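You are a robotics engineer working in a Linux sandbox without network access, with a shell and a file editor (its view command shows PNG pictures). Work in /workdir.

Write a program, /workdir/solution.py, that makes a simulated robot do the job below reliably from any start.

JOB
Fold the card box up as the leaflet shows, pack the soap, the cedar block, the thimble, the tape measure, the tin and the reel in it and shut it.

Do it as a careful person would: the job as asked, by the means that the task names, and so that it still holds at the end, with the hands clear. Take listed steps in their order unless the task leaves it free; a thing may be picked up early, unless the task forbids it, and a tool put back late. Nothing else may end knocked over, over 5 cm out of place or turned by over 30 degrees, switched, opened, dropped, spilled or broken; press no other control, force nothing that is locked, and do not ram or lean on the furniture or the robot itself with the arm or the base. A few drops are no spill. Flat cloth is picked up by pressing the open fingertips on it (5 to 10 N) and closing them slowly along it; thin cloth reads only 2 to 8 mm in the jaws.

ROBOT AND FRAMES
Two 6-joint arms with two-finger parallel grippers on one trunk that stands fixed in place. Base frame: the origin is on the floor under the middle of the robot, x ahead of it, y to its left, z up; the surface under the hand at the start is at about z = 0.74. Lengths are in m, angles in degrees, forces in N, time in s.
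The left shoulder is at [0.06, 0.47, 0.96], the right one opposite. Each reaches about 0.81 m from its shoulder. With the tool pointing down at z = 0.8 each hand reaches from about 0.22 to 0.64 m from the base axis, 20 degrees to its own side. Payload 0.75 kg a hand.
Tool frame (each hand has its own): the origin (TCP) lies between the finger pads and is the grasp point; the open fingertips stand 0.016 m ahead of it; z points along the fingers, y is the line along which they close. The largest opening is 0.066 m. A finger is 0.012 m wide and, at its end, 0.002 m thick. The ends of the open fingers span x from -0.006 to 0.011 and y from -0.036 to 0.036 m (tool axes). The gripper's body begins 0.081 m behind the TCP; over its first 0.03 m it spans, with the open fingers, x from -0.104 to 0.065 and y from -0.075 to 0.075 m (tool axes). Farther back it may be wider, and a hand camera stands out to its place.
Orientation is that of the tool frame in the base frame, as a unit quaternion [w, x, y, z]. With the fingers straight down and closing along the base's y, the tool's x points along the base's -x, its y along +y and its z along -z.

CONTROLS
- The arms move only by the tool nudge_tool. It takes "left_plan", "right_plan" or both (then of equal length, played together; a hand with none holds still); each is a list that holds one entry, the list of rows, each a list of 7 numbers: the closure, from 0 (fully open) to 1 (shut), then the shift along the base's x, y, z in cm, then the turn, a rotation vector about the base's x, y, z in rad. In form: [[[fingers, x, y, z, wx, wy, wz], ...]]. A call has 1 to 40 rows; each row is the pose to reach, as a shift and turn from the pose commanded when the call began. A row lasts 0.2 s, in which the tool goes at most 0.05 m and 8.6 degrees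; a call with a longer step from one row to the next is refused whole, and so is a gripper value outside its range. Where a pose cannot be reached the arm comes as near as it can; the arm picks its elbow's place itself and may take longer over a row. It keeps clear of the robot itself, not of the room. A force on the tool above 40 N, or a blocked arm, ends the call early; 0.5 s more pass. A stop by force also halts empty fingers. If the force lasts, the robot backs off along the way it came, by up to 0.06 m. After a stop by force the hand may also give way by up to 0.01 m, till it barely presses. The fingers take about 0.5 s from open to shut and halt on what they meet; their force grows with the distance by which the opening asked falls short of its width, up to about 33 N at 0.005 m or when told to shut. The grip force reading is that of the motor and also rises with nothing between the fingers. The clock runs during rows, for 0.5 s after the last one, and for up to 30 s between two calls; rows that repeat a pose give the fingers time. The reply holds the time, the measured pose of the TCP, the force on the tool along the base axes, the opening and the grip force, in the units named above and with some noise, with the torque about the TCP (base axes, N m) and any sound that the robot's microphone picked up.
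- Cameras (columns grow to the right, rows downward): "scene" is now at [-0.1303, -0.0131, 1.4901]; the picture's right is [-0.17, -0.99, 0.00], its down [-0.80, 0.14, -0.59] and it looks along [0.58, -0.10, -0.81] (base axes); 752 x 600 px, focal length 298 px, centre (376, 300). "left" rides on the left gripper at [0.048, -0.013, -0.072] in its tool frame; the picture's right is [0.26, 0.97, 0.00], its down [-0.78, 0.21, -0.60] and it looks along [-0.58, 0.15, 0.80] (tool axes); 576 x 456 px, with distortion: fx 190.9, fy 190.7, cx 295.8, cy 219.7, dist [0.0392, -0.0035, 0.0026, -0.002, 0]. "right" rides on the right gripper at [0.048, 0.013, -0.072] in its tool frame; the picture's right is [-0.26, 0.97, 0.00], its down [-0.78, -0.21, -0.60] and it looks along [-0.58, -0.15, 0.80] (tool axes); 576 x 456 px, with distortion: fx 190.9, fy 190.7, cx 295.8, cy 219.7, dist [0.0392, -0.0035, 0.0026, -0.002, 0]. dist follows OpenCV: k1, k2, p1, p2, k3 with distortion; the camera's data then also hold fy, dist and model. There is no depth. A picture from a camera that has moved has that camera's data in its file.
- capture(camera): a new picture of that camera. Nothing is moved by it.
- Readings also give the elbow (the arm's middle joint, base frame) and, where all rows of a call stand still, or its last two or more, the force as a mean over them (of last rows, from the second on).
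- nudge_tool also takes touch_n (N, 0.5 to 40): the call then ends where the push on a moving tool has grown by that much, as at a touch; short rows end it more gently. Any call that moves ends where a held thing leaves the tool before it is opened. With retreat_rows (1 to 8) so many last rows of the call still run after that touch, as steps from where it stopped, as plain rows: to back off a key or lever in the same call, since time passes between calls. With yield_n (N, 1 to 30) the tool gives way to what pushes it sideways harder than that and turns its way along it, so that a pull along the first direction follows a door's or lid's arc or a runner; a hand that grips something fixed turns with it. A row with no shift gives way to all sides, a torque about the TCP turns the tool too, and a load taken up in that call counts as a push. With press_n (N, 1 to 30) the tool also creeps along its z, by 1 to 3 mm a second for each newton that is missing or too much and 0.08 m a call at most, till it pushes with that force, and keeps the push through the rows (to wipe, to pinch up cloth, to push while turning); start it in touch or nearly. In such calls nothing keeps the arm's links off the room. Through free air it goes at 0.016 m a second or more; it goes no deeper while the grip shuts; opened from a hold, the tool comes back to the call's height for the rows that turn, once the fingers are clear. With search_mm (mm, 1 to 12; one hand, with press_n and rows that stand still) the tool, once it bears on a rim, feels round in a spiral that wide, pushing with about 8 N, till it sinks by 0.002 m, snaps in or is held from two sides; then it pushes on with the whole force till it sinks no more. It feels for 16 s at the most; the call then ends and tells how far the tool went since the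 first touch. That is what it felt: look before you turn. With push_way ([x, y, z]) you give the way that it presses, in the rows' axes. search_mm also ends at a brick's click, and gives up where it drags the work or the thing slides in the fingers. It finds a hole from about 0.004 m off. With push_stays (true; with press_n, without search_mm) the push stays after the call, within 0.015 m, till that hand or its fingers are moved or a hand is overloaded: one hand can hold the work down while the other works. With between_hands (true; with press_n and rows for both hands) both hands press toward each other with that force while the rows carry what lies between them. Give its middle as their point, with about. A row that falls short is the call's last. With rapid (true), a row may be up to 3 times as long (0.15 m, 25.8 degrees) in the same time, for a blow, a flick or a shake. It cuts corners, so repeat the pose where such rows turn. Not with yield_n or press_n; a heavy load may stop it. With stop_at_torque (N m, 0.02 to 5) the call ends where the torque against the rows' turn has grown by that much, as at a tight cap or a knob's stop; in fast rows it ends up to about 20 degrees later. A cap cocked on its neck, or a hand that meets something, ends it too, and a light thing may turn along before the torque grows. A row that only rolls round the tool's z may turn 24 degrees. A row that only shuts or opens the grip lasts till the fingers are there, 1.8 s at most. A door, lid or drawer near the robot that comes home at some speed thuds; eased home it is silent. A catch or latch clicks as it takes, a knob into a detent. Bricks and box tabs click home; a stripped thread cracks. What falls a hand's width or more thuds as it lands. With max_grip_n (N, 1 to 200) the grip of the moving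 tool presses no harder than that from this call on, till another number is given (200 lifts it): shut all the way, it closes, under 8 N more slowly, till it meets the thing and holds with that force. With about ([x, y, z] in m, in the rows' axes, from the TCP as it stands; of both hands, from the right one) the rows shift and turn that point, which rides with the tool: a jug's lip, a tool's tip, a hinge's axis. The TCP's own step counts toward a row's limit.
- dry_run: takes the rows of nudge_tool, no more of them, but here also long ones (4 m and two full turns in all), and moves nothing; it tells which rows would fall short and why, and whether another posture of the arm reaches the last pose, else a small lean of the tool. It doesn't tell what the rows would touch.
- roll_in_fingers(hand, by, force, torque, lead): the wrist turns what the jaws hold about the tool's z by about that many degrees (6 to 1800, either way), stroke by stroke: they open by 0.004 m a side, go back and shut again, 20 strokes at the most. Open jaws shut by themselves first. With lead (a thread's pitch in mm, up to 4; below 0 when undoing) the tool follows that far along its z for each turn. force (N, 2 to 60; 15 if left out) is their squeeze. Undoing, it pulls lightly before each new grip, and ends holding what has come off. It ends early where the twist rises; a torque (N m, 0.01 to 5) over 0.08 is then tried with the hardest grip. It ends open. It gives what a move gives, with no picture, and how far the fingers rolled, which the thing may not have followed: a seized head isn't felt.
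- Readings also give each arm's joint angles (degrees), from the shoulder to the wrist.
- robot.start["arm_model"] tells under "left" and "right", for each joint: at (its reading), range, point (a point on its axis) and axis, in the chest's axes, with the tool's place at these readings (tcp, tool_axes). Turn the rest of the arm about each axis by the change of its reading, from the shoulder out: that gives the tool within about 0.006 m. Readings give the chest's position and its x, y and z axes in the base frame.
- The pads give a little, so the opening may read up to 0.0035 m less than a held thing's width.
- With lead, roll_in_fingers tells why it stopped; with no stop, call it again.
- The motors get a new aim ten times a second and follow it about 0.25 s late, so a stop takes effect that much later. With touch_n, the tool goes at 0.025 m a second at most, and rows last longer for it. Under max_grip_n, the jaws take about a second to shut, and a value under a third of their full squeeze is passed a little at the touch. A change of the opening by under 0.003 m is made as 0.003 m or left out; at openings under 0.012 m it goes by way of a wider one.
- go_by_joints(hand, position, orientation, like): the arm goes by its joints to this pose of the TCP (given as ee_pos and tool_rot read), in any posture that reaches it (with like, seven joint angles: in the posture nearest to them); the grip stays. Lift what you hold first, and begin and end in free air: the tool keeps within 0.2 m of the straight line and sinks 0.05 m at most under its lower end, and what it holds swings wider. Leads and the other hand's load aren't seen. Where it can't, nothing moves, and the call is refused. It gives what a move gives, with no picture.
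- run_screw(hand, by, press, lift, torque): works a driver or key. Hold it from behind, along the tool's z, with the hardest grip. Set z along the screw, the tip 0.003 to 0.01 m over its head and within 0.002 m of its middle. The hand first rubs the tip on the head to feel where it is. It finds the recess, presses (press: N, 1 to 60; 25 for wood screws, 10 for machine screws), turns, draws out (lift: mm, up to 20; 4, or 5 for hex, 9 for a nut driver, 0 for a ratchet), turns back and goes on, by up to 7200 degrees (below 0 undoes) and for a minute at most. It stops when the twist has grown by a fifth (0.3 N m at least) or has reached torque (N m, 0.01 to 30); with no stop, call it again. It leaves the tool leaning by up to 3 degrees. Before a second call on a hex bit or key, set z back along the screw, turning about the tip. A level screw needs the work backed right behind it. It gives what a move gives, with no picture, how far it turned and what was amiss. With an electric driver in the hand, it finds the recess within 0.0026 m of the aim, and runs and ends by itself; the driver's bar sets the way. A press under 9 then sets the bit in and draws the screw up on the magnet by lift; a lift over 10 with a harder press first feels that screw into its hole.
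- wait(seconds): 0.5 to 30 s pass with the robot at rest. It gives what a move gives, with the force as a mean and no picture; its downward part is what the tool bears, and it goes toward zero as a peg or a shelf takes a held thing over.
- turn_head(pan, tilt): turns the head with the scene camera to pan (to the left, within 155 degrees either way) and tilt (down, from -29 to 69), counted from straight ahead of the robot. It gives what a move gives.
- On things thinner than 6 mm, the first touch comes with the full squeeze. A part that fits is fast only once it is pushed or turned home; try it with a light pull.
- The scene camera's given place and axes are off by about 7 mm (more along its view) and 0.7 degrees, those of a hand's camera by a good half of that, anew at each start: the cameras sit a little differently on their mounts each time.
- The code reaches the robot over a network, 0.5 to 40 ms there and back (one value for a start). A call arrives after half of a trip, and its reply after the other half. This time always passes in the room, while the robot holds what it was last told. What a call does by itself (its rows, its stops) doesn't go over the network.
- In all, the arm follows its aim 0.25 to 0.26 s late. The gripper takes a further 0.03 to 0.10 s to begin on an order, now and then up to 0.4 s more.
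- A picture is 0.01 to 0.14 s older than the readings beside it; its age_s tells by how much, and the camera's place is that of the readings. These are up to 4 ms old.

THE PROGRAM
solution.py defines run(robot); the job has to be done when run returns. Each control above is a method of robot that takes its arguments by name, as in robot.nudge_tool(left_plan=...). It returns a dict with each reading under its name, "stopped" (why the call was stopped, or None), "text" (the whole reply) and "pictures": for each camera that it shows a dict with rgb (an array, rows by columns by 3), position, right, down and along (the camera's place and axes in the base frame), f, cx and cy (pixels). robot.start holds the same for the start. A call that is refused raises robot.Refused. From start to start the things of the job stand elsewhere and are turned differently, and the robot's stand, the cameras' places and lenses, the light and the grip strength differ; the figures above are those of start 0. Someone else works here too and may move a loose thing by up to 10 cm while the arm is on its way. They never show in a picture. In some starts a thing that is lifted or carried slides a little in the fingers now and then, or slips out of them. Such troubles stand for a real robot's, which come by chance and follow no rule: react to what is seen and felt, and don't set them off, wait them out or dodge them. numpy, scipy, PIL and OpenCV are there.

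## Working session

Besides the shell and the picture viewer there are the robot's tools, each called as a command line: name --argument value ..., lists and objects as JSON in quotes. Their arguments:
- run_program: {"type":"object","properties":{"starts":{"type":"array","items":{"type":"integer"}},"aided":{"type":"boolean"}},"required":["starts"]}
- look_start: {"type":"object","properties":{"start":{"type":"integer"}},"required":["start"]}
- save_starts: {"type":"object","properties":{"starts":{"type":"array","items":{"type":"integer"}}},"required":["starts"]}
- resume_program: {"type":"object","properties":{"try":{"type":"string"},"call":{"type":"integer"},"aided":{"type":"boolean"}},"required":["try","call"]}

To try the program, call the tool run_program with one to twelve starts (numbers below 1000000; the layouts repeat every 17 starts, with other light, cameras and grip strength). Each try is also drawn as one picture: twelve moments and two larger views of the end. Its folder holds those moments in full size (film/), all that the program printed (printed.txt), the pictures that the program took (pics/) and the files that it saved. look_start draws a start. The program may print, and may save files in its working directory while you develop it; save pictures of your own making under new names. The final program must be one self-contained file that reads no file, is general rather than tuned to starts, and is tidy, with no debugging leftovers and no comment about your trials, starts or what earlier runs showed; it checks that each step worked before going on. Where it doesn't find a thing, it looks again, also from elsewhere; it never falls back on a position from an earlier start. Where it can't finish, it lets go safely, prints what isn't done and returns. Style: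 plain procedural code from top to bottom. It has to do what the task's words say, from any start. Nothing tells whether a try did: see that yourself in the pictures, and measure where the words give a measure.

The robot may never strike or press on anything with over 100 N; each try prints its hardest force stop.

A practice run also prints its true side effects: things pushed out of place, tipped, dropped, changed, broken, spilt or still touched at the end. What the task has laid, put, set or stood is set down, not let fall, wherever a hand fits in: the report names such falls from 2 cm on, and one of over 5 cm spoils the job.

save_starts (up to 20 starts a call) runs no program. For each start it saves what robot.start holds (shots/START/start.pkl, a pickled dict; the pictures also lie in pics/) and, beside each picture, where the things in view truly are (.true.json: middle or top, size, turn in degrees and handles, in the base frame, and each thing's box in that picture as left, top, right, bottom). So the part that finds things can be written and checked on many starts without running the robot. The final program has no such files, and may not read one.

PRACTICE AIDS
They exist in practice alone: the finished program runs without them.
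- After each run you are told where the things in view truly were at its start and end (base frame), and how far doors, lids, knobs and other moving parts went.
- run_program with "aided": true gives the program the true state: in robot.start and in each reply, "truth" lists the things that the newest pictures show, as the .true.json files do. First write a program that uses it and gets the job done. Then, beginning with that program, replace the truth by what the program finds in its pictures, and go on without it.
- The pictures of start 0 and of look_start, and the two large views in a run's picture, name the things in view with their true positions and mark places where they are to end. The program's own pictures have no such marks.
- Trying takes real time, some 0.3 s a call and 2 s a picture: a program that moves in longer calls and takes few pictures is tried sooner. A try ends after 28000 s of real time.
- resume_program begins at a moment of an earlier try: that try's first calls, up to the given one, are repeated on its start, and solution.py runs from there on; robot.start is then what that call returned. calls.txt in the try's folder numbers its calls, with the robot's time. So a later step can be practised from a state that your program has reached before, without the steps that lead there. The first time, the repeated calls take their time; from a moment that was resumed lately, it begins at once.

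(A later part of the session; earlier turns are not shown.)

```bash
cd /workdir; wc -l src/*.py; ls dev
```

```text
  244 src/1_arms.py
  376 src/2_sight.py
  116 src/3_table.py
  132 src/4_about.py
  174 src/5_things.py
  168 src/6_holding.py
  228 src/7_folding.py
  246 src/8_lid.py
   89 src/9_main.py
 1773 total
8_lid_old.py
cal1.py
cal2.py
ctl.py
dvv.py
e.py
e1.py
e2.py
e3.py
e4.py
e5.py
e6.py
e7.py
e8.py
e9.py
ed.py
fin.sh
fing.py
fing2.py
fold.py
hook.py
jobs.py
kin.py
kinlib.py
l.sh
l2.sh
lay.pkl
leaf.png
lib0.py
lid.py
log.txt
lookt.py
m1.py
m2.py
m_all.py
mean.npy
mk.sh
mock.py
model.py
off.py
pn.py
pv.py
pw.py
raw.py
rect.py
region.py
rs.py
sag.py
seat.py
sheet.py
sheet0.png
sheet1.png
sim.py
snap.py
st.py
st_wings.py
top.py
tv.py
v.png
x.py
```

```bash
cd /workdir; cat src/1_arms.py src/4_about.py
```

```text
"""Folds the card box as its leaflet shows, packs the six things and shuts the lid.

Box frame: origin in the middle of the floor, x toward the robot ("near"), y toward
the lid, z up.  The "front" hand works at the front wall, the "lid" hand at the lid.
"""
import re

import cv2
import numpy as np
from scipy.ndimage import gaussian_filter1d
from scipy.spatial.transform import Rotation

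S = {}  # everything the program has learnt so far
X, Y, UP = np.eye(3)
NONE = np.zeros(3)
TABLE = 0.74
SIDE = {'left': 1, 'right': -1}
OTHER = {'left': 'right', 'right': 'left'}
OPEN = 0.066
TIP = np.array([0.003, 0, 0.016])
BODY = np.array([[x, y, z] for x in (-.104, .065) for y in (-.075, .075) for z in (-.097, -.127)])
LIMITS = np.radians([[-175, 175], [-104, 70], [2, 178], [-175, 175], [-105, 126], [-175, 175]])
FRICTION = np.radians([.30, .62, .47, .19, .14, .26])
STIFFNESS = np.array([80, 290, 245, 28, 70, 15.])


# ---------------------------------------------------------------- geometry

def unit(v):
    return np.asarray(v, float) / np.linalg.norm(v, axis=-1, keepdims=True)


def cs(degrees):
    return np.cos(np.radians(degrees)), np.sin(np.radians(degrees))


def wrap(angle):
    return (angle + np.pi) % (2 * np.pi) - np.pi


def rot(vector):
    return cv2.Rodrigues(np.asarray(vector, float))[0]


def rotvec(matrix):
    return Rotation.from_matrix(matrix).as_rotvec()


def frame(z, x):
    """Tool axes with the fingers along z and the camera's side toward x."""
    z = unit(z)
    x = unit(x - z * np.dot(x, z))
    return np.column_stack([x, np.cross(z, x), z])


def chain(hand, q):
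    """TCP, tool axes, joint places and joint axes of an arm at the joint angles q."""
    s = SIDE[hand]
    waist = rot(-s * q[0] * UP)
    fore = waist @ rot((q[1] + q[2]) * Y)
    rolled = fore @ rot(-s * q[3] * UP)
    tool = rolled @ rot(q[4] * Y) @ rot(-s * q[5] * UP)
    shoulder = np.array([.06, .47 * s, .96])
    elbow = shoulder + waist @ rot(q[1] * Y) @ [.05955, 0, .3]
    wrist = elbow + .3 * fore[:, 2]
    places = np.array([shoulder, shoulder, elbow, wrist, wrist, wrist])
    axes = np.array([-s * UP, waist[:, 1], waist[:, 1], -s * fore[:, 2], rolled[:, 1], -s * tool[:, 2]])
    return wrist + .1998 * tool[:, 2], tool, places, axes


def inverse(hand, tip, tool, near):
    """Joint angles that put the fingertips at tip, with the wrist posture of near."""
    s = SIDE[hand]
    wrist = tip - tool @ TIP - .1998 * tool[:, 2] - [.06, .47 * s, .96]
    upper, lean, span = np.hypot(.05955, .3), np.arctan2(.05955, .3), np.linalg.norm(wrist)
    if not .1 < span < upper + .3:
        return None
    q0 = -s * np.arctan2(wrist[1], wrist[0])
    q1 = np.arccos(wrist[2] / span) - np.arccos((upper**2 + span**2 - .09) / (2 * upper * span)) - lean
    q2 = np.arccos((span**2 - upper**2 - .09) / (.6 * upper)) + lean
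    m = (rot(-s * q0 * UP) @ rot((q1 + q2) * Y)).T @ tool
    q = np.array([q0, q1, q2, -s * np.arctan2(m[1, 2], m[0, 2]), np.arccos(np.clip(m[2, 2], -1, 1)),
                  -s * np.arctan2(m[2, 1], -m[2, 0])])
    if abs(wrap(q[3] - near[3])) > np.pi / 2:
        q[3:] = wrap(q[3] + np.pi), -q[4], wrap(q[5] + np.pi)
    return q


# ---------------------------------------------------------------- arms
# A pose is (fingertip, tool axes, closure, push); None keeps a value.  The soft joints
# are commanded beyond the pose by their sag, their friction and the wanted push.

def call(name, **arguments):
    try:
        reply = getattr(S['robot'], name)(**arguments)
    except S['robot'].Refused as refusal:
        raise RuntimeError(f'{name} refused: {refusal}')
    if 'left_ee_pos' in reply:
        S['reply'] = reply
    S['clicks'] += sum(line.count('click') for line in reply['text'].split('\n') if line.startswith('heard'))
    return reply


def reading(hand):
    w, x, y, z = S['reply'][hand + '_tool_rot']
    return np.array(S['reply'][hand + '_ee_pos']), Rotation.from_quat([x, y, z, w]).as_matrix()


def joints(hand):
    coarse = np.radians(np.delete(S['reply'][hand + '_joint angles'], 2))
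    tcp, tool = reading(hand)
    fine = inverse(hand, tcp + tool @ TIP, tool, coarse)
    return coarse if fine is None or np.abs(fine - coarse).max() > .01 else fine


def here(hand):
    tcp, tool = chain(hand, joints(hand) + S['state'][hand])[:2]
    return tcp + tool @ TIP, tool


def width(hand):
    return S['reply'][hand + '_grip_width']


def closure(opening):
    return float(np.clip(1 - opening / OPEN, 0, 1))


def solve(hand, tip, tool, near):
    q = inverse(hand, tip, tool, near)
    if q is None:
        raise RuntimeError(f'the {hand} hand cannot reach {np.round(tip, 3)}')
    return q - S['state'][hand]


def command(hand, q, push):
    tcp, tool, places, axes = chain(hand, q)
    wrist_load = axes @ np.cross(UP, tool[:, 2])
    upper, fore = np.sin(q[1] + .196), np.sin(q[1] + q[2])
    sag = np.radians([0, .88 * upper + .62 * fore, .6 * fore, 0, 0, 0] + wrist_load * [0, .17, .1, .48, .28, 0])
    load = np.cross(axes, tcp + tool @ TIP - places) @ push / STIFFNESS
    aim = q - sag + load + FRICTION * S['way'][hand] + S['trim'][hand]
    if np.any(aim < LIMITS[:, 0] + .02) or np.any(aim > LIMITS[:, 1] - .02):
        raise RuntimeError(f'a joint of the {hand} arm is at its end')
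    return aim


def drive(hand, aim):
    tcp, tool = chain(hand, aim)[:2]
    x, y, z, w = Rotation.from_matrix(tool).as_quat().tolist()
    reply = call('go_by_joints', hand=hand, position=tcp.tolist(), orientation=[w, x, y, z],
                 like=np.degrees(np.insert(aim, 2, 0)).tolist())
    S['sent'][hand] = aim
    return reply


def jump(hand, tip, tool, near=np.zeros(6)):
    """Goes through free air by the joints."""
    q = solve(hand, tip, tool, near)
    S['way'][hand], S['trim'][hand] = np.zeros(6), np.zeros(6)
    reply = drive(hand, command(hand, q, NONE))
    if reply['stopped']:
        resume(hand)
        raise RuntimeError(reply['stopped'])
    S['q'][hand], S['aim'][hand] = q, (tip, tool, S['aim'][hand][2], NONE)


def resume(hand):
    """Takes the place where the hand has come to rest as its aim."""
    S['q'][hand], S['way'][hand], S['trim'][hand] = joints(hand), np.zeros(6), np.zeros(6)
    S['aim'][hand] = *here(hand), S['aim'][hand][2], NONE
    S['sent'][hand] = joints(hand)
    drive(hand, command(hand, S['q'][hand], NONE))


def play(rows, loaded=False, **options):
    """Plays rows of (joint command, closure); with loaded, losing the held thing is an error."""
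    done = 0
    while done < len(next(iter(rows.values()))):
        plans = {}
        for hand in rows:
            tcp, tool = chain(hand, S['sent'][hand])[:2]
            plan = []
            for aim, grip in rows[hand][done:done + 40]:
                place, axes = chain(hand, aim)[:2]
                plan.append([float(grip), *(100 * (place - tcp)).tolist(), *rotvec(axes @ tool.T).tolist()])
            plans[hand + '_plan'], S['sent'][hand] = [plan], aim
        reply = call('nudge_tool', **plans, **options)
        stop = reply['stopped'] or ''
        if 'left the tool' in stop and not loaded:
            done += int(re.search(r'row (\d+)', stop).group(1))
            for hand in rows:
                drive(hand, rows[hand][done - 1][0])
        elif stop or 'out of reach' in reply['text']:
            for hand in rows:
                resume(hand)
            raise RuntimeError(stop or 'a hand fell short of its way')
        else:
            done += 40


def move(paths, step=.02, turn=6, hold=0, **options):
    """Moves one or both hands through their lists of poses, by step and turn a row at most."""
    rows = {hand: [] for hand in paths}
    aims, q = dict(S['aim']), dict(S['q'])
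    for i in range(max(map(len, paths.values()))):
        goals, count = {}, 1
        for hand, path in paths.items():
            pose = (*path[min(i, len(path) - 1)], None, None, None)
            old = aims[hand]
            new = goals[hand] = tuple(a if b is None else b for a, b in zip(old, pose))
            count = max(count, np.linalg.norm(new[0] - old[0]) / step, np.linalg.norm(new[3] - old[3]) / 4,
                        np.degrees(np.linalg.norm(rotvec(new[1] @ old[1].T))) / turn)
        for hand, new in goals.items():
            old = aims[hand]
            twist = rotvec(new[1] @ old[1].T)
            for t in np.linspace(0, 1, int(count - 1e-6) + 2)[1:]:
                tip, grip, push = (old[k] + t * (new[k] - old[k]) for k in (0, 2, 3))
                last, q[hand] = q[hand], solve(hand, tip, rot(t * twist) @ old[1], q[hand])
                S['way'][hand] = np.clip(S['way'][hand] + (q[hand] - last) / .002, -1, 1)
                rows[hand].append((command(hand, q[hand], push), grip))
            aims[hand] = new
    S['aim'], S['q'] = aims, q
    play({hand: path + path[-1:] * hold for hand, path in rows.items()}, **options)


def go(hand, tip=None, tool=None, grip=None, push=None, **options):
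    move({hand: [(tip, tool, grip, push)]}, **options)


def settle(hand, within=.0015):
    """Works off what the joints' friction has left between the hand and its aim."""
    for _ in range(4):
        if np.linalg.norm(here(hand)[0] - S['aim'][hand][0]) < within:
            break
        error = S['q'][hand] - joints(hand)
        off = np.abs(error) > np.radians([.08, .08, .1, .3, .25, .6])
        back = off & (error * S['way'][hand] < np.abs(error) / 2)
        S['way'][hand] = np.where(back, np.sign(error), S['way'][hand])
        S['trim'][hand] = np.clip(S['trim'][hand] + error * (off & ~back), -FRICTION, FRICTION)
        play({hand: [(command(hand, S['q'][hand], S['aim'][hand][3]), S['aim'][hand][2])]})
    S['trim'][hand] = S['trim'][hand] / 2


# ---------------------------------------------------------------- getting about

def clear_height():
    """How high over the table the fingertips travel, given how tall the box is."""
    if 'pose' not in S['state']:
        return .17
    return max(.13, np.einsum('pj,pkj->pk', placements(S['state'])[:, 2], CORNERS).max() - TABLE + .035)


def way_up(hand, pose, straight):
    """Two poses over this one: straight up, and at travelling height drawn toward the shoulder."""
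    tip, tool = pose[:2]
    more = max(0, TABLE + clear_height() - tip[2] - straight)
    inward = unit([.06 - tip[0], .47 * SIDE[hand] - tip[1], 0])
    return [(tip + straight * UP, tool), (tip + (straight + more) * UP + .3 * more * inward, tool)]


def posture(hand, poses, twists=(0, np.pi)):
    """Joint angles from which the arm can go through these poses clear of the furniture, or None."""
    for twist in twists:
        path = [np.array([0, 0, 0, twist, 0, 0])]
        for tip, tool, *_ in poses:
            q = inverse(hand, tip, tool, path[-1])
            if q is None:
                break
            q, (x, y, z) = q - S['state'][hand], (tip + BODY @ tool.T).T
            if (np.any(q < LIMITS[:, 0] + .07) or np.any(q > LIMITS[:, 1] - .07) or abs(q[4]) < .22
                    or (len(path) > 1 and (np.abs(q - path[-1]).max() > 2 or q[4] * path[-1][4] < 0))
                    or q[2] < .38 or z.min() < TABLE + .004 or np.any((x < .195) & (z < .85))
                    or np.any((x > S['leaflet'] + .2 * (z - TABLE) - .005) & (np.abs(y) < .25))):
                break
            path.append(q)
        else:
            return path[1]
    return None


def leave(hand, straight=.04):
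    """Lets go of any push and lifts the hand to travelling height."""
    tip = S['aim'][hand][0]
    if tip[2] < TABLE + clear_height() - .005:
        straight = min(straight, TABLE + clear_height() - tip[2])
        low, high = way_up(hand, S['aim'][hand], straight)
        path = [(tip + .005 * UP, None, None, NONE), low, high]
        move({hand: path if posture(hand, [high], S['q'][hand][3:4]) is not None else path[:2]}, step=.03)


def arrive(hand, pose, near, straight):
    """Comes to a halt this far straight over the pose."""
    low, high = way_up(hand, pose, straight)
    leave(hand)
    jump(hand, *high, near)
    move({hand: [(*high, pose[2]), low]}, step=.03)


def reachable(hand, options, poses, straight):
    """The options whose poses the arm can reach from above and leave again, each with the posture for it."""
    for option in options:
        path = poses(option)
        near = posture(hand, way_up(hand, path[0], straight)[::-1] + path + way_up(hand, path[-1], .04)[:1])
        if near is not None:
            yield option, near


def choose(hand, options, poses, straight=.05):
    for choice in reachable(hand, options, poses, straight):
        return choice
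    raise RuntimeError(f'the {hand} hand finds no way to reach its work')


def approach(hand, options, poses, gap=0, straight=.05):
    """Takes the hand to gap over the start of a path, which a look from nearby corrects; returns that path."""
    option, near = choose(hand, options, poses, straight)
    arrive(hand, poses(option)[0], near, straight)
    before = S['state']['pose']
    look([hand])
    if np.linalg.norm((S['state']['pose'] - before)[:2]) > .015:
        raise RuntimeError('the box has moved')
    path = poses(option)
    go(hand, path[0][0] + gap * UP, path[0][1])
    settle(hand)
    return path


def stand_back(hand):
    """Takes the hand out of the scene camera's view of the table."""
    tip = here(hand)[0]
    if tip[2] < 1.03 or abs(tip[1]) < .45:
        leave(hand)
        jump(hand, np.array([.33, .5 * SIDE[hand], 1.06]), frame(-UP, -X))


def overview():
    for hand in SIDE:
        stand_back(hand)
    return take('scene')


def unfitted():
    """The state before any picture: all creases flat, no errors in the joint readings or the cameras' mounts."""
    return {**dict.fromkeys(CREASES, 0.), **{key: np.zeros(6) for key in (*SIDE, 'left mount', 'right mount', 'scene mount')}}


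def calibrate():
    """Finds the blank, and from views of it how the cameras and the joint readings are off."""
    S['state'] = unfitted()
    for hand in SIDE:
        resume(hand)
    for pan, tilt in ((0, 50), (8, 56), (-8, 44)):
        call('turn_head', pan=pan, tilt=tilt)
        views = [overview()]
        if find_blank(views[0]):
            break
    else:
        raise RuntimeError('the blank was not found')
    for hand, s in SIDE.items():
        for tip, fingers, side in (((.36, .16, .90), (.2, -.5, -1), (-1, 0, 0)), ((.40, .07, .87), (0, -.5, -1), (0, 1, 0)),
                                   ((.42, .10, .88), (0, -.8, -1), (1, 1.2, 0)), ((.40, .14, .85), (0, -1.2, -1), (0, 1, 0)),
                                   ((.33, .02, .88), (.6, -.4, -1), (-1, 0, 0))):
            jump(hand, np.multiply(tip, [1, s, 1]), frame(np.multiply(fingers, [1, s, 1]), np.multiply(side, [1, s, 1])))
            views.append(take(hand))
        S['state'][hand + ' mount'] = finger_mount(views[-5:])
        stand_back(hand)
    arm = np.radians([1, .5, .5, 3, 3, 3])
    for reaches in ((35, 25, 15, 10, 6, 4, 3), (50, 35, 20, 12, 6, 4, 3)):
        refine(views, {'pose': [.02, .02, 3], 'left': arm, 'right': arm, 'scene mount': SCENE_SLACK}, reaches)
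        if min(matched([view]) for view in views) > .5:
            survey(views[0])
            return True
    raise RuntimeError('the cameras do not agree on the blank')
```

```bash
cd /workdir; cat src/6_holding.py src/7_folding.py
```

```text
# ---------------------------------------------------------------- holding and shifting the box

# for each kind of crease: the hand whose camera measures it, its place along the box's y and its lean
VANTAGES = {'side': ('front', -.13, 0), 'front ear': ('front', -.13, 0), 'back ear': ('lid', .13, 0), 'front': ('front', -.17, 0),
            'back': ('lid', .17, 0), 'wing': ('lid', .17, 0), 'flap': ('front', .05, 1.1), 'lid': ('front', -.14, 1.3)}


def grip(point, fingers, across, opening, side, push=NONE, finger=1):
    """A pose from box-frame terms: a fingertip at point (or with finger 0 the middle between both),
    the other one further along across, the camera toward side."""
    fingers = unit(fingers)
    jaws = unit(across - fingers * (across @ fingers))
    x = np.cross(jaws, fingers)
    tool = frame(toward(fingers), toward(x * np.sign(x @ side)))
    return at(*(point + finger * jaws * opening / 2)), tool, closure(opening), toward(push)


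def inward(hand):
    """The way from a hand's side to the middle of the box."""
    return Y if hand == S['front'] else -Y


def watch(*creases):
    """Measures creases, with a hand's camera as near to the vantage of the first of them as the arm allows."""
    first = creases[0] if creases else 'front'
    role, y, lean = VANTAGES[first.removeprefix('near ').removeprefix('far ')]
    hand, height = S[role], clear_height()
    best = at(CREASES[first][1][0] if first.endswith('side') else 0, y, height + .04 * (height > .13))
    home, tool = np.array([.35, .3 * SIDE[hand], best[2]]), frame(lean * toward(inward(hand)) - UP, toward(-inward(hand)))
    tips = (tip for tip in np.linspace(best, home, 15) if posture(hand, [(tip, tool)], [0]) is not None)
    let_go(hand)
    jump(hand, next(tips, home), tool)
    go(hand, grip=.9)
    look([hand], creases)


def is_at(goal):
    return np.all(np.abs(S['state']['pose'] - goal) < [.007, .015, 3])


def pin(hand, distance, tilts, opening, press):
    """Presses the fingertips on the flat card, this far from the middle of the floor."""
    def poses(tilt):
        c, s = cs(tilt)
        tool = frame(np.array([0, -SIDE[hand] * s, -c]), SIDE[hand] * Y)
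        return [(at(*((CARD + .005 * s) * UP - distance * inward(hand))), tool, closure(opening))]

    if S['pins'].get(hand) != distance:
        let_go(hand)
        pose, = approach(hand, tilts, poses, .006, .07)
        go(hand, pose[0], push=-press * UP, step=.003)
        S['pins'][hand], S['press'] = distance, press


def let_go(hand):
    if S['clamp'] and S['clamp'][0] == hand:
        go(hand, push=NONE)
        go(hand, grip=.55, hold=2)
        S['clamp'] = None
    S['pins'].pop(hand, None)
    leave(hand, .07)


def slide(goal):
    """Slides the card under both hands' fingertips to the goal."""
    for _ in range(4):
        if is_at(goal):
            break
        for hand, distance in ((S['front'], .11), (S['lid'], .17)):
            pin(hand, distance, (25, 15, 35, 45), .007, 7)
        start, paths = S['state']['pose'], {}
        for hand in SIDE:
            point = np.linalg.solve(box_frame(start), [*S['aim'][hand][0], 1])
            tips = [box_frame(start + t * (goal - start))[:3] @ point for t in np.linspace(0, 1, 7)]
            pull = 2 * unit(tips[-1] - tips[0]) - 7 * UP
            paths[hand] = [(tip, None, None, pull) for tip in tips[1:]] + [(None, None, None, -7 * UP)]
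        move(paths, step=.01)
        S['state']['pose'] = np.array(goal, float)
        look(SIDE)


def hold_floor(hand):
    let_go(OTHER[hand])
    pin(hand, .06, (40, 30, 50, 20), .04, 18)


def braced(hand, path, **options):
    """Moves a hand while the other one, which holds the box, answers its sideways push."""
    answer = [(None, None, None, -S['press'] * UP - .7 * pose[3] * [1, 1, 0]) for pose in path]
    move({hand: path, OTHER[hand]: answer}, **options)


def wall_pose(angle, push=NONE, lift=0, opening=0):
    """The pose of the hand that clamps the near wall; lift tips the card up at the other hand's end."""
    hand, tilt = S['clamp']
    way = inward(hand)
    y, reach = (-.03, -.18) if hand == S['front'] else (.015, .3)
    axes, origin = panel('near side', {'near side': angle})
    pivot = np.array([.0965, reach, 0])
    tipped = rot(np.cross(way, UP) * 2 * lift) @ rot(3 * lift * Y)
    point = tipped @ (axes @ [.118, y, CARD / 2] + origin - pivot) + pivot
    fingers = way * cs(tilt)[1] - axes[:, 0] * cs(tilt)[0]
    return grip(point, tipped @ fingers, tipped @ axes[:, 2], opening, -way, push, 0)


def clamp(hand):
    """Takes hold of the near wall."""
    def poses(tilt):
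        S['clamp'] = hand, tilt
        return [wall_pose(max(78, S['state']['near side']), opening=.036), wall_pose(92)]

    if not S['clamp'] or S['clamp'][0] != hand:
        for either in SIDE:
            let_go(either)
        stand_back(OTHER[hand])
        approach(hand, (35, 30, 40, 25, 45, 20), poses, 0, .07)
        go(hand, grip=1., hold=4, max_grip_n=25)
        if not .001 < width(hand) < .006:
            raise RuntimeError('the near wall is not in the fingers')
        S['state']['near side'] = max(78, S['state']['near side'])


def press_wall(angle, press):
    S['press'], S['state']['near side'] = press, angle
    move({S['clamp'][0]: [wall_pose(angle, -press * UP)]}, step=.004, turn=3)


def tow(x, y, turn):
    """Takes the box by its near wall to this pose, or as near as the table's edge lets it, and presses it down."""
    hand, goal = S['front'], np.array([max(x, S['edge'] + .11), y, turn])
    clamp(hand)
    for _ in range(3):
        start, path = S['state']['pose'], []
        for t in np.linspace(0, 1, 7):
            S['state']['pose'] = start + t * (goal - start)
            path.append(wall_pose(90, .5 * UP))
        S['state']['pose'] = start
        move({hand: path}, step=.012)
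        settle(hand)
        S['state']['pose'] = goal
        look([hand])
        if is_at(goal):
            break
    press_wall(90, 12)


def present(options, poses, straight):
    """Tows the box to where the lid hand can follow a path, and takes that hand to the path's start."""
    def workable(pose):
        actual, S['state']['pose'] = S['state']['pose'], pose
        able = (posture(S['front'], [wall_pose(90)], S['q'][S['front']][3:4]) is not None
                and any(reachable(S['lid'], options, poses, straight)))
        S['state']['pose'] = actual
        return able

    clamp(S['front'])
    goals = (np.array([max(x, S['edge'] + .11), y, turn]) for x in (.42, .39, .45) for y in (.015, -.03, .06)
             for turn in (-20, -26, -13, -6, 2, -32, 9))
    goals = (goal for goal in goals if workable(goal + [.003, 0, 1.5]) and workable(goal - [.003, 0, 1.5]))
    while not workable(S['state']['pose']):
        goal = next(goals, None)
        if goal is None:
            raise RuntimeError('the lid is out of reach wherever the box stands')
        tow(*goal)
    press_wall(90, 12)
    return approach(S['lid'], options, poses, 0, straight)


# ---------------------------------------------------------------- folding: sides, ears and front

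def under_side(hand, end, tilt, angle, radius, push):
    """A pose with the outer fingertip behind a side that stands at this angle."""
    out, way = ENDS[end] * X, inward(hand)
    (c, s), (upright, lean) = cs(np.interp(angle, [40, 90], [-18, 0])), cs(tilt)
    y, opening = (-.04, .03) if hand == S['front'] else (.062, .045)
    point = out * (.0965 + radius * cs(angle)[0]) + y * Y + UP * (radius * cs(angle)[1] + .005 * lean + .0005)
    return grip(point, (out * s - UP * c) * upright + way * lean, -out * c - UP * s, opening, -way, push)


def pushing_side(hand, end, tilt, angle):
    (c, s), out = cs(angle), ENDS[end] * X
    push = np.interp(angle, [0, 15, 45], [.8, 2.5, 4.1]) * (UP * c - out * s) - np.interp(angle, [0, 25, 60], [7, 5, 0]) * out
    return under_side(hand, end, tilt, angle, np.interp(angle, [15, 50], [.0445, .0415]), push)


def crack(end):
    """Starts a side's fold.  The front hand bears on the floor with one finger and lifts the side by its edge
    with the other, just enough for the lid hand to get a fingertip under it."""
    hand, lifter, out = S['front'], S['lid'], ENDS[end] * X

    def pose(tilt, roll, opening, inset, height, press):
        (c, s), (upright, lean) = cs(roll), cs(tilt)
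        point = out * (.145 - inset) - .068 * Y + (height + .005 * lean) * UP
        return grip(point, (out * s - UP * c) * upright + Y * lean, out * c + UP * s, opening, -Y, -press * UP)

    def poses(tilt):
        return [pose(tilt, -5, OPEN, .062, .006, 3), pose(tilt, -5, OPEN, .065, .006, 2), pose(tilt, 10, .06, .06, .003, 0)]

    def lifts(tilt):
        return ([under_side(lifter, end, tilt, 0, radius, push) for radius, push in ((.0555, -UP), (.0445, -4 * out))]
                + [pushing_side(lifter, end, tilt, angle) for angle in range(3, 64, 4)]
                + [under_side(lifter, end, tilt, 20, .06, NONE)])

    for either in SIDE:
        let_go(either)
    stand_back(lifter)
    tilt = choose(hand, (6, 9, 12), poses)[0]
    move({hand: approach(hand, [tilt], poses, .008)[:2]}, step=.002)
    inset = (at(*(.145 * out)) - here(hand)[0]) @ toward(out) + OPEN / 2
    move({hand: [pose(tilt, -2, OPEN, inset, .003, 18)]}, step=.002, turn=2)
    path = approach(lifter, (42, 46, 38), lifts, .006)
    move({lifter: path[:1]}, step=.003)
    go(hand, grip=1., hold=4, max_grip_n=11)
    span, S['press'] = width(hand), 18
    tip, tool, _, push = pose(tilt, 7.5, span, inset, .003, 18)
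    go(hand, tip, tool, 1., push, turn=2)
    status(hand, 'pinched')
    move({lifter: path[1:2]}, step=.004)
    status(lifter, 'under')
    lifted = span > .05 and width(hand) > span - .005
    go(hand, grip=0.)
    if lifted:
        braced(lifter, path[2:-1])
        call('wait', seconds=3)
        status(lifter, 'raised')
        braced(lifter, path[-1:], step=.008)
        S['state'][end + ' side'] = 30
    leave(lifter)
    leave(hand)


def sweep(end):
    """Gets a fingertip under a side and folds it well past upright."""
    hand, out, name, peak = S['front'], ENDS[end] * X, end + ' side', 134
    start = max(0, S['state'][name] - 20)

    def poses(tilt):
        return ([under_side(hand, end, tilt, start, .0545, -UP)]
                + [pushing_side(hand, end, tilt, angle) for angle in np.linspace(start, peak, 30)])

    tilt = choose(hand, range(0, 50, 5), poses)[0]
    path = approach(hand, [tilt], poses, .006)
    braced(hand, path[:2], step=.003)
    braced(hand, path[2:])
    S['state'][name] = peak - 8
    look(SIDE)
    tip, tool, opening, push = pushing_side(hand, end, tilt, peak)
    braced(hand, [(tip, tool, opening, push)])
    finger = here(hand)[0] - at(*(.0815 * out))
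    lag = peak - np.degrees(np.arctan2(finger[2] - .005 * cs(tilt)[1], finger @ toward(out)))
    status(hand, 'lag %.0f' % lag)
    braced(hand, [(tip, tool, opening, push * np.clip(1 + lag / 16, 1, 2))])
    call('wait', seconds=14)
    status(hand, 'peak')
    braced(hand, [under_side(hand, end, tilt, peak - 20, .0415, -out), under_side(hand, end, tilt, peak / 2, .0445, NONE)])
    S['state'][name] = 78


def fold_side(end):
    name = end + ' side'
    slide([max(.448, S['edge'] + .16) if end == 'near' else max(.352, S['edge'] + .05), .06, 0])
    if S['state'][name] < 12:
        crack(end)
        watch(name)
    if S['state'][name] >= 12:
        hold_floor(S['lid'])
        sweep(end)
        watch(name)


def fold_ear(name):
    """Pushes an ear round, low on its face, while the other hand holds the floor."""
    side, (x, y), (_, v) = CREASES[name]
    hand, s, peak = S['front' if v < 0 else 'lid'], np.sign(x), 140

    def poses(tilt):
        def pose(angle, push):
            axes, origin = panel(name, {name: angle, side: np.interp(angle, [70, peak], [S['state'][side], 92])})
            fingers = -Y * v * cs(tilt)[1] - UP * cs(tilt)[0] - .14 * s * X
            return grip(axes @ [s * .113, y + v * .04, -.002] + origin, fingers, -s * X, .04, Y * v, axes[:, 2] * push)

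        start = S['state'][name]
        return ([pose(start - 25, 0)] + [pose(a, 1.5) for a in np.linspace(start, peak, 20)]
                + [pose(a, 0) for a in np.linspace(peak - 15, peak - 70, 4)])

    slide([.413, .02, 0])
    hold_floor(OTHER[hand])
    path = approach(hand, (30, 35, 40, 25, 45, 50, 55, 20, 15), poses, .006, .06)
    move({hand: path[:-4]})
    call('wait', seconds=12)
    move({hand: path[-4:]})
    S['state'][name] = 86
    watch(name, side)


def slanted(y, z, slope, opening, push=NONE):
    """A pose of the front hand with its lower finger at this place of the box's middle plane."""
    c, s = cs(slope)
    return grip(np.array([0, y, z]), Y * c - UP * s, Y * s + UP * c, opening, X, push)


def fold_front():
    """The lid hand tips the card up, so that the front hand can take the front wall by its faces and raise it."""
    hand, holder = S['front'], S['lid']

    def raised(angle):
        slope, (c, s) = np.interp(angle, [0, 40, 92], [45, 55, 92]), cs(angle)
        return slanted(-.0815 - .048 * c - .01 * cs(slope)[0], .0015 + .048 * s + .01 * cs(slope)[1], slope, 0, 5 * (s * Y + c * UP))

    if not S['clamp']:
        slide([max(.415, S['edge'] + .11), .02, 0])
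    clamp(holder)
    rest = S['state']['near side']
    approach(hand, [45], lambda slope: [slanted(-.23, .003, slope, .06), raised(40), raised(92)], .002)
    move({holder: [wall_pose(rest, UP, .025)]}, step=.004)
    move({hand: [slanted(-.165, .003, 45, .06)]}, step=.008)
    move({holder: [wall_pose(rest, -4 * UP)]}, step=.004)
    press_wall(92, 10)
    braced(hand, [slanted(-.16, .002, 45, .03, 2 * Y - UP), slanted(-.138, .003, 45, .02, 3 * Y - UP)], step=.004)
    braced(hand, [slanted(-.14, .007, 45, 0, Y)], hold=4, max_grip_n=20)
    status(hand, 'front gripped')
    if width(hand) < .001:
        raise RuntimeError('the front wall is not in the fingers')
    braced(hand, [raised(angle) for angle in range(4, 93, 4)])
    call('wait', seconds=10)
    braced(hand, [raised(80), raised(70)])
    go(hand, grip=.5, push=NONE, hold=3)
    leave(hand, .07)
    S['state'].update(front=51, inner=5)
    watch('front', 'inner')


def roll_wall():
    """Folds the inner wall over the ears with the upper finger while the lower one backs the front wall."""
    hand, upright, rolled = S['front'], S['state']['front'], S['state']['top'] + S['state']['inner']

    def poses(lean):
        def pose(front, turn, push, gap=0):
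            top = min(turn, np.interp(turn, [95, 180], [90, 72]))
            axes, origin = panel('inner', {'front': front, 'top': top, 'inner': turn - top})
            point = axes @ [0, -.1365 - np.interp(turn, [95, 180], [.033, .031]), -gap] + origin
            c, s = cs(np.interp(turn, [25, 90, 155], [lean, 60, 90]))
            opening, push = .06, axes[:, 2] * push
            if front == 90 and turn > 92:
                opening, push = max(.004, (point[1] + .083) / s), 4 * Y + (push[2] + 3 * axes[2, 1]) * UP
            return grip(point, Y * c - UP * s, -Y * s - UP * c, opening, X, push)

        return ([pose(upright, rolled, 0, .018)] + [pose(a, rolled, 2) for a in np.linspace(upright, 89, 5)]
                + [pose(90, a, 6.5) for a in np.linspace(rolled, 180, 30)])

    clamp(S['lid'])
    press_wall(92, 10)
    path = approach(hand, (40, 46), poses, 0, .04)
    S['state'].update(front=52, top=37, inner=60)
    braced(hand, path, step=.006, max_grip_n=25)
    latched = {**dict.fromkeys(('front', 'near side', 'far side', 'near front ear', 'far front ear'), 89.5), 'top': 80, 'inner': 99}
    if seat_tabs():
        S['state'].update(latched)
    go(hand, grip=.3, push=NONE, hold=3)
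    leave(hand, .07)
    watch('front', 'inner')
    if S['state']['front'] > 80:
        S['state'].update(latched)


def seat_tabs():
    """The jaws sit astride front and inner wall.  Tilted back they lift the tabs over the floor,
    tilted forward and loosened they draw them down into their slots."""
    hand, S['clicks'] = S['front'], 0

    def tilt(angle, press=0, grip=1., height=None, **options):
        (c, s), tip = cs(angle), here(hand)[0]
        tip[2] = TABLE + height if height else tip[2]
        go(hand, tip, frame(toward(-UP * c - Y * s), toward(X)), grip, -press * UP, turn=3, step=.004, **options)
        status(hand, 'tilt %d' % angle)

    def grip_anew(angle):
        tilt(angle, grip=closure(width(hand) + .006), hold=1)
        tilt(angle, grip=None, height=.027)
        go(hand, grip=1., hold=4, max_grip_n=200)

    go(hand, grip=1., hold=4, max_grip_n=200)
    for press in (15, 16, 18, 22, 26, 30):
        if not .006 < width(hand) < .026:
            break
        tilt(-13, -2, hold=3)
        if width(hand) < .0125:
            tilt(7, press, hold=2)
            for squeeze in (18, 12, 8):
                if not S['clicks']:
                    go(hand, hold=2, max_grip_n=squeeze)
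                    status(hand, 'squeeze %d' % squeeze)
        if S['clicks']:
            return True
        grip_anew(3)
    return False
```

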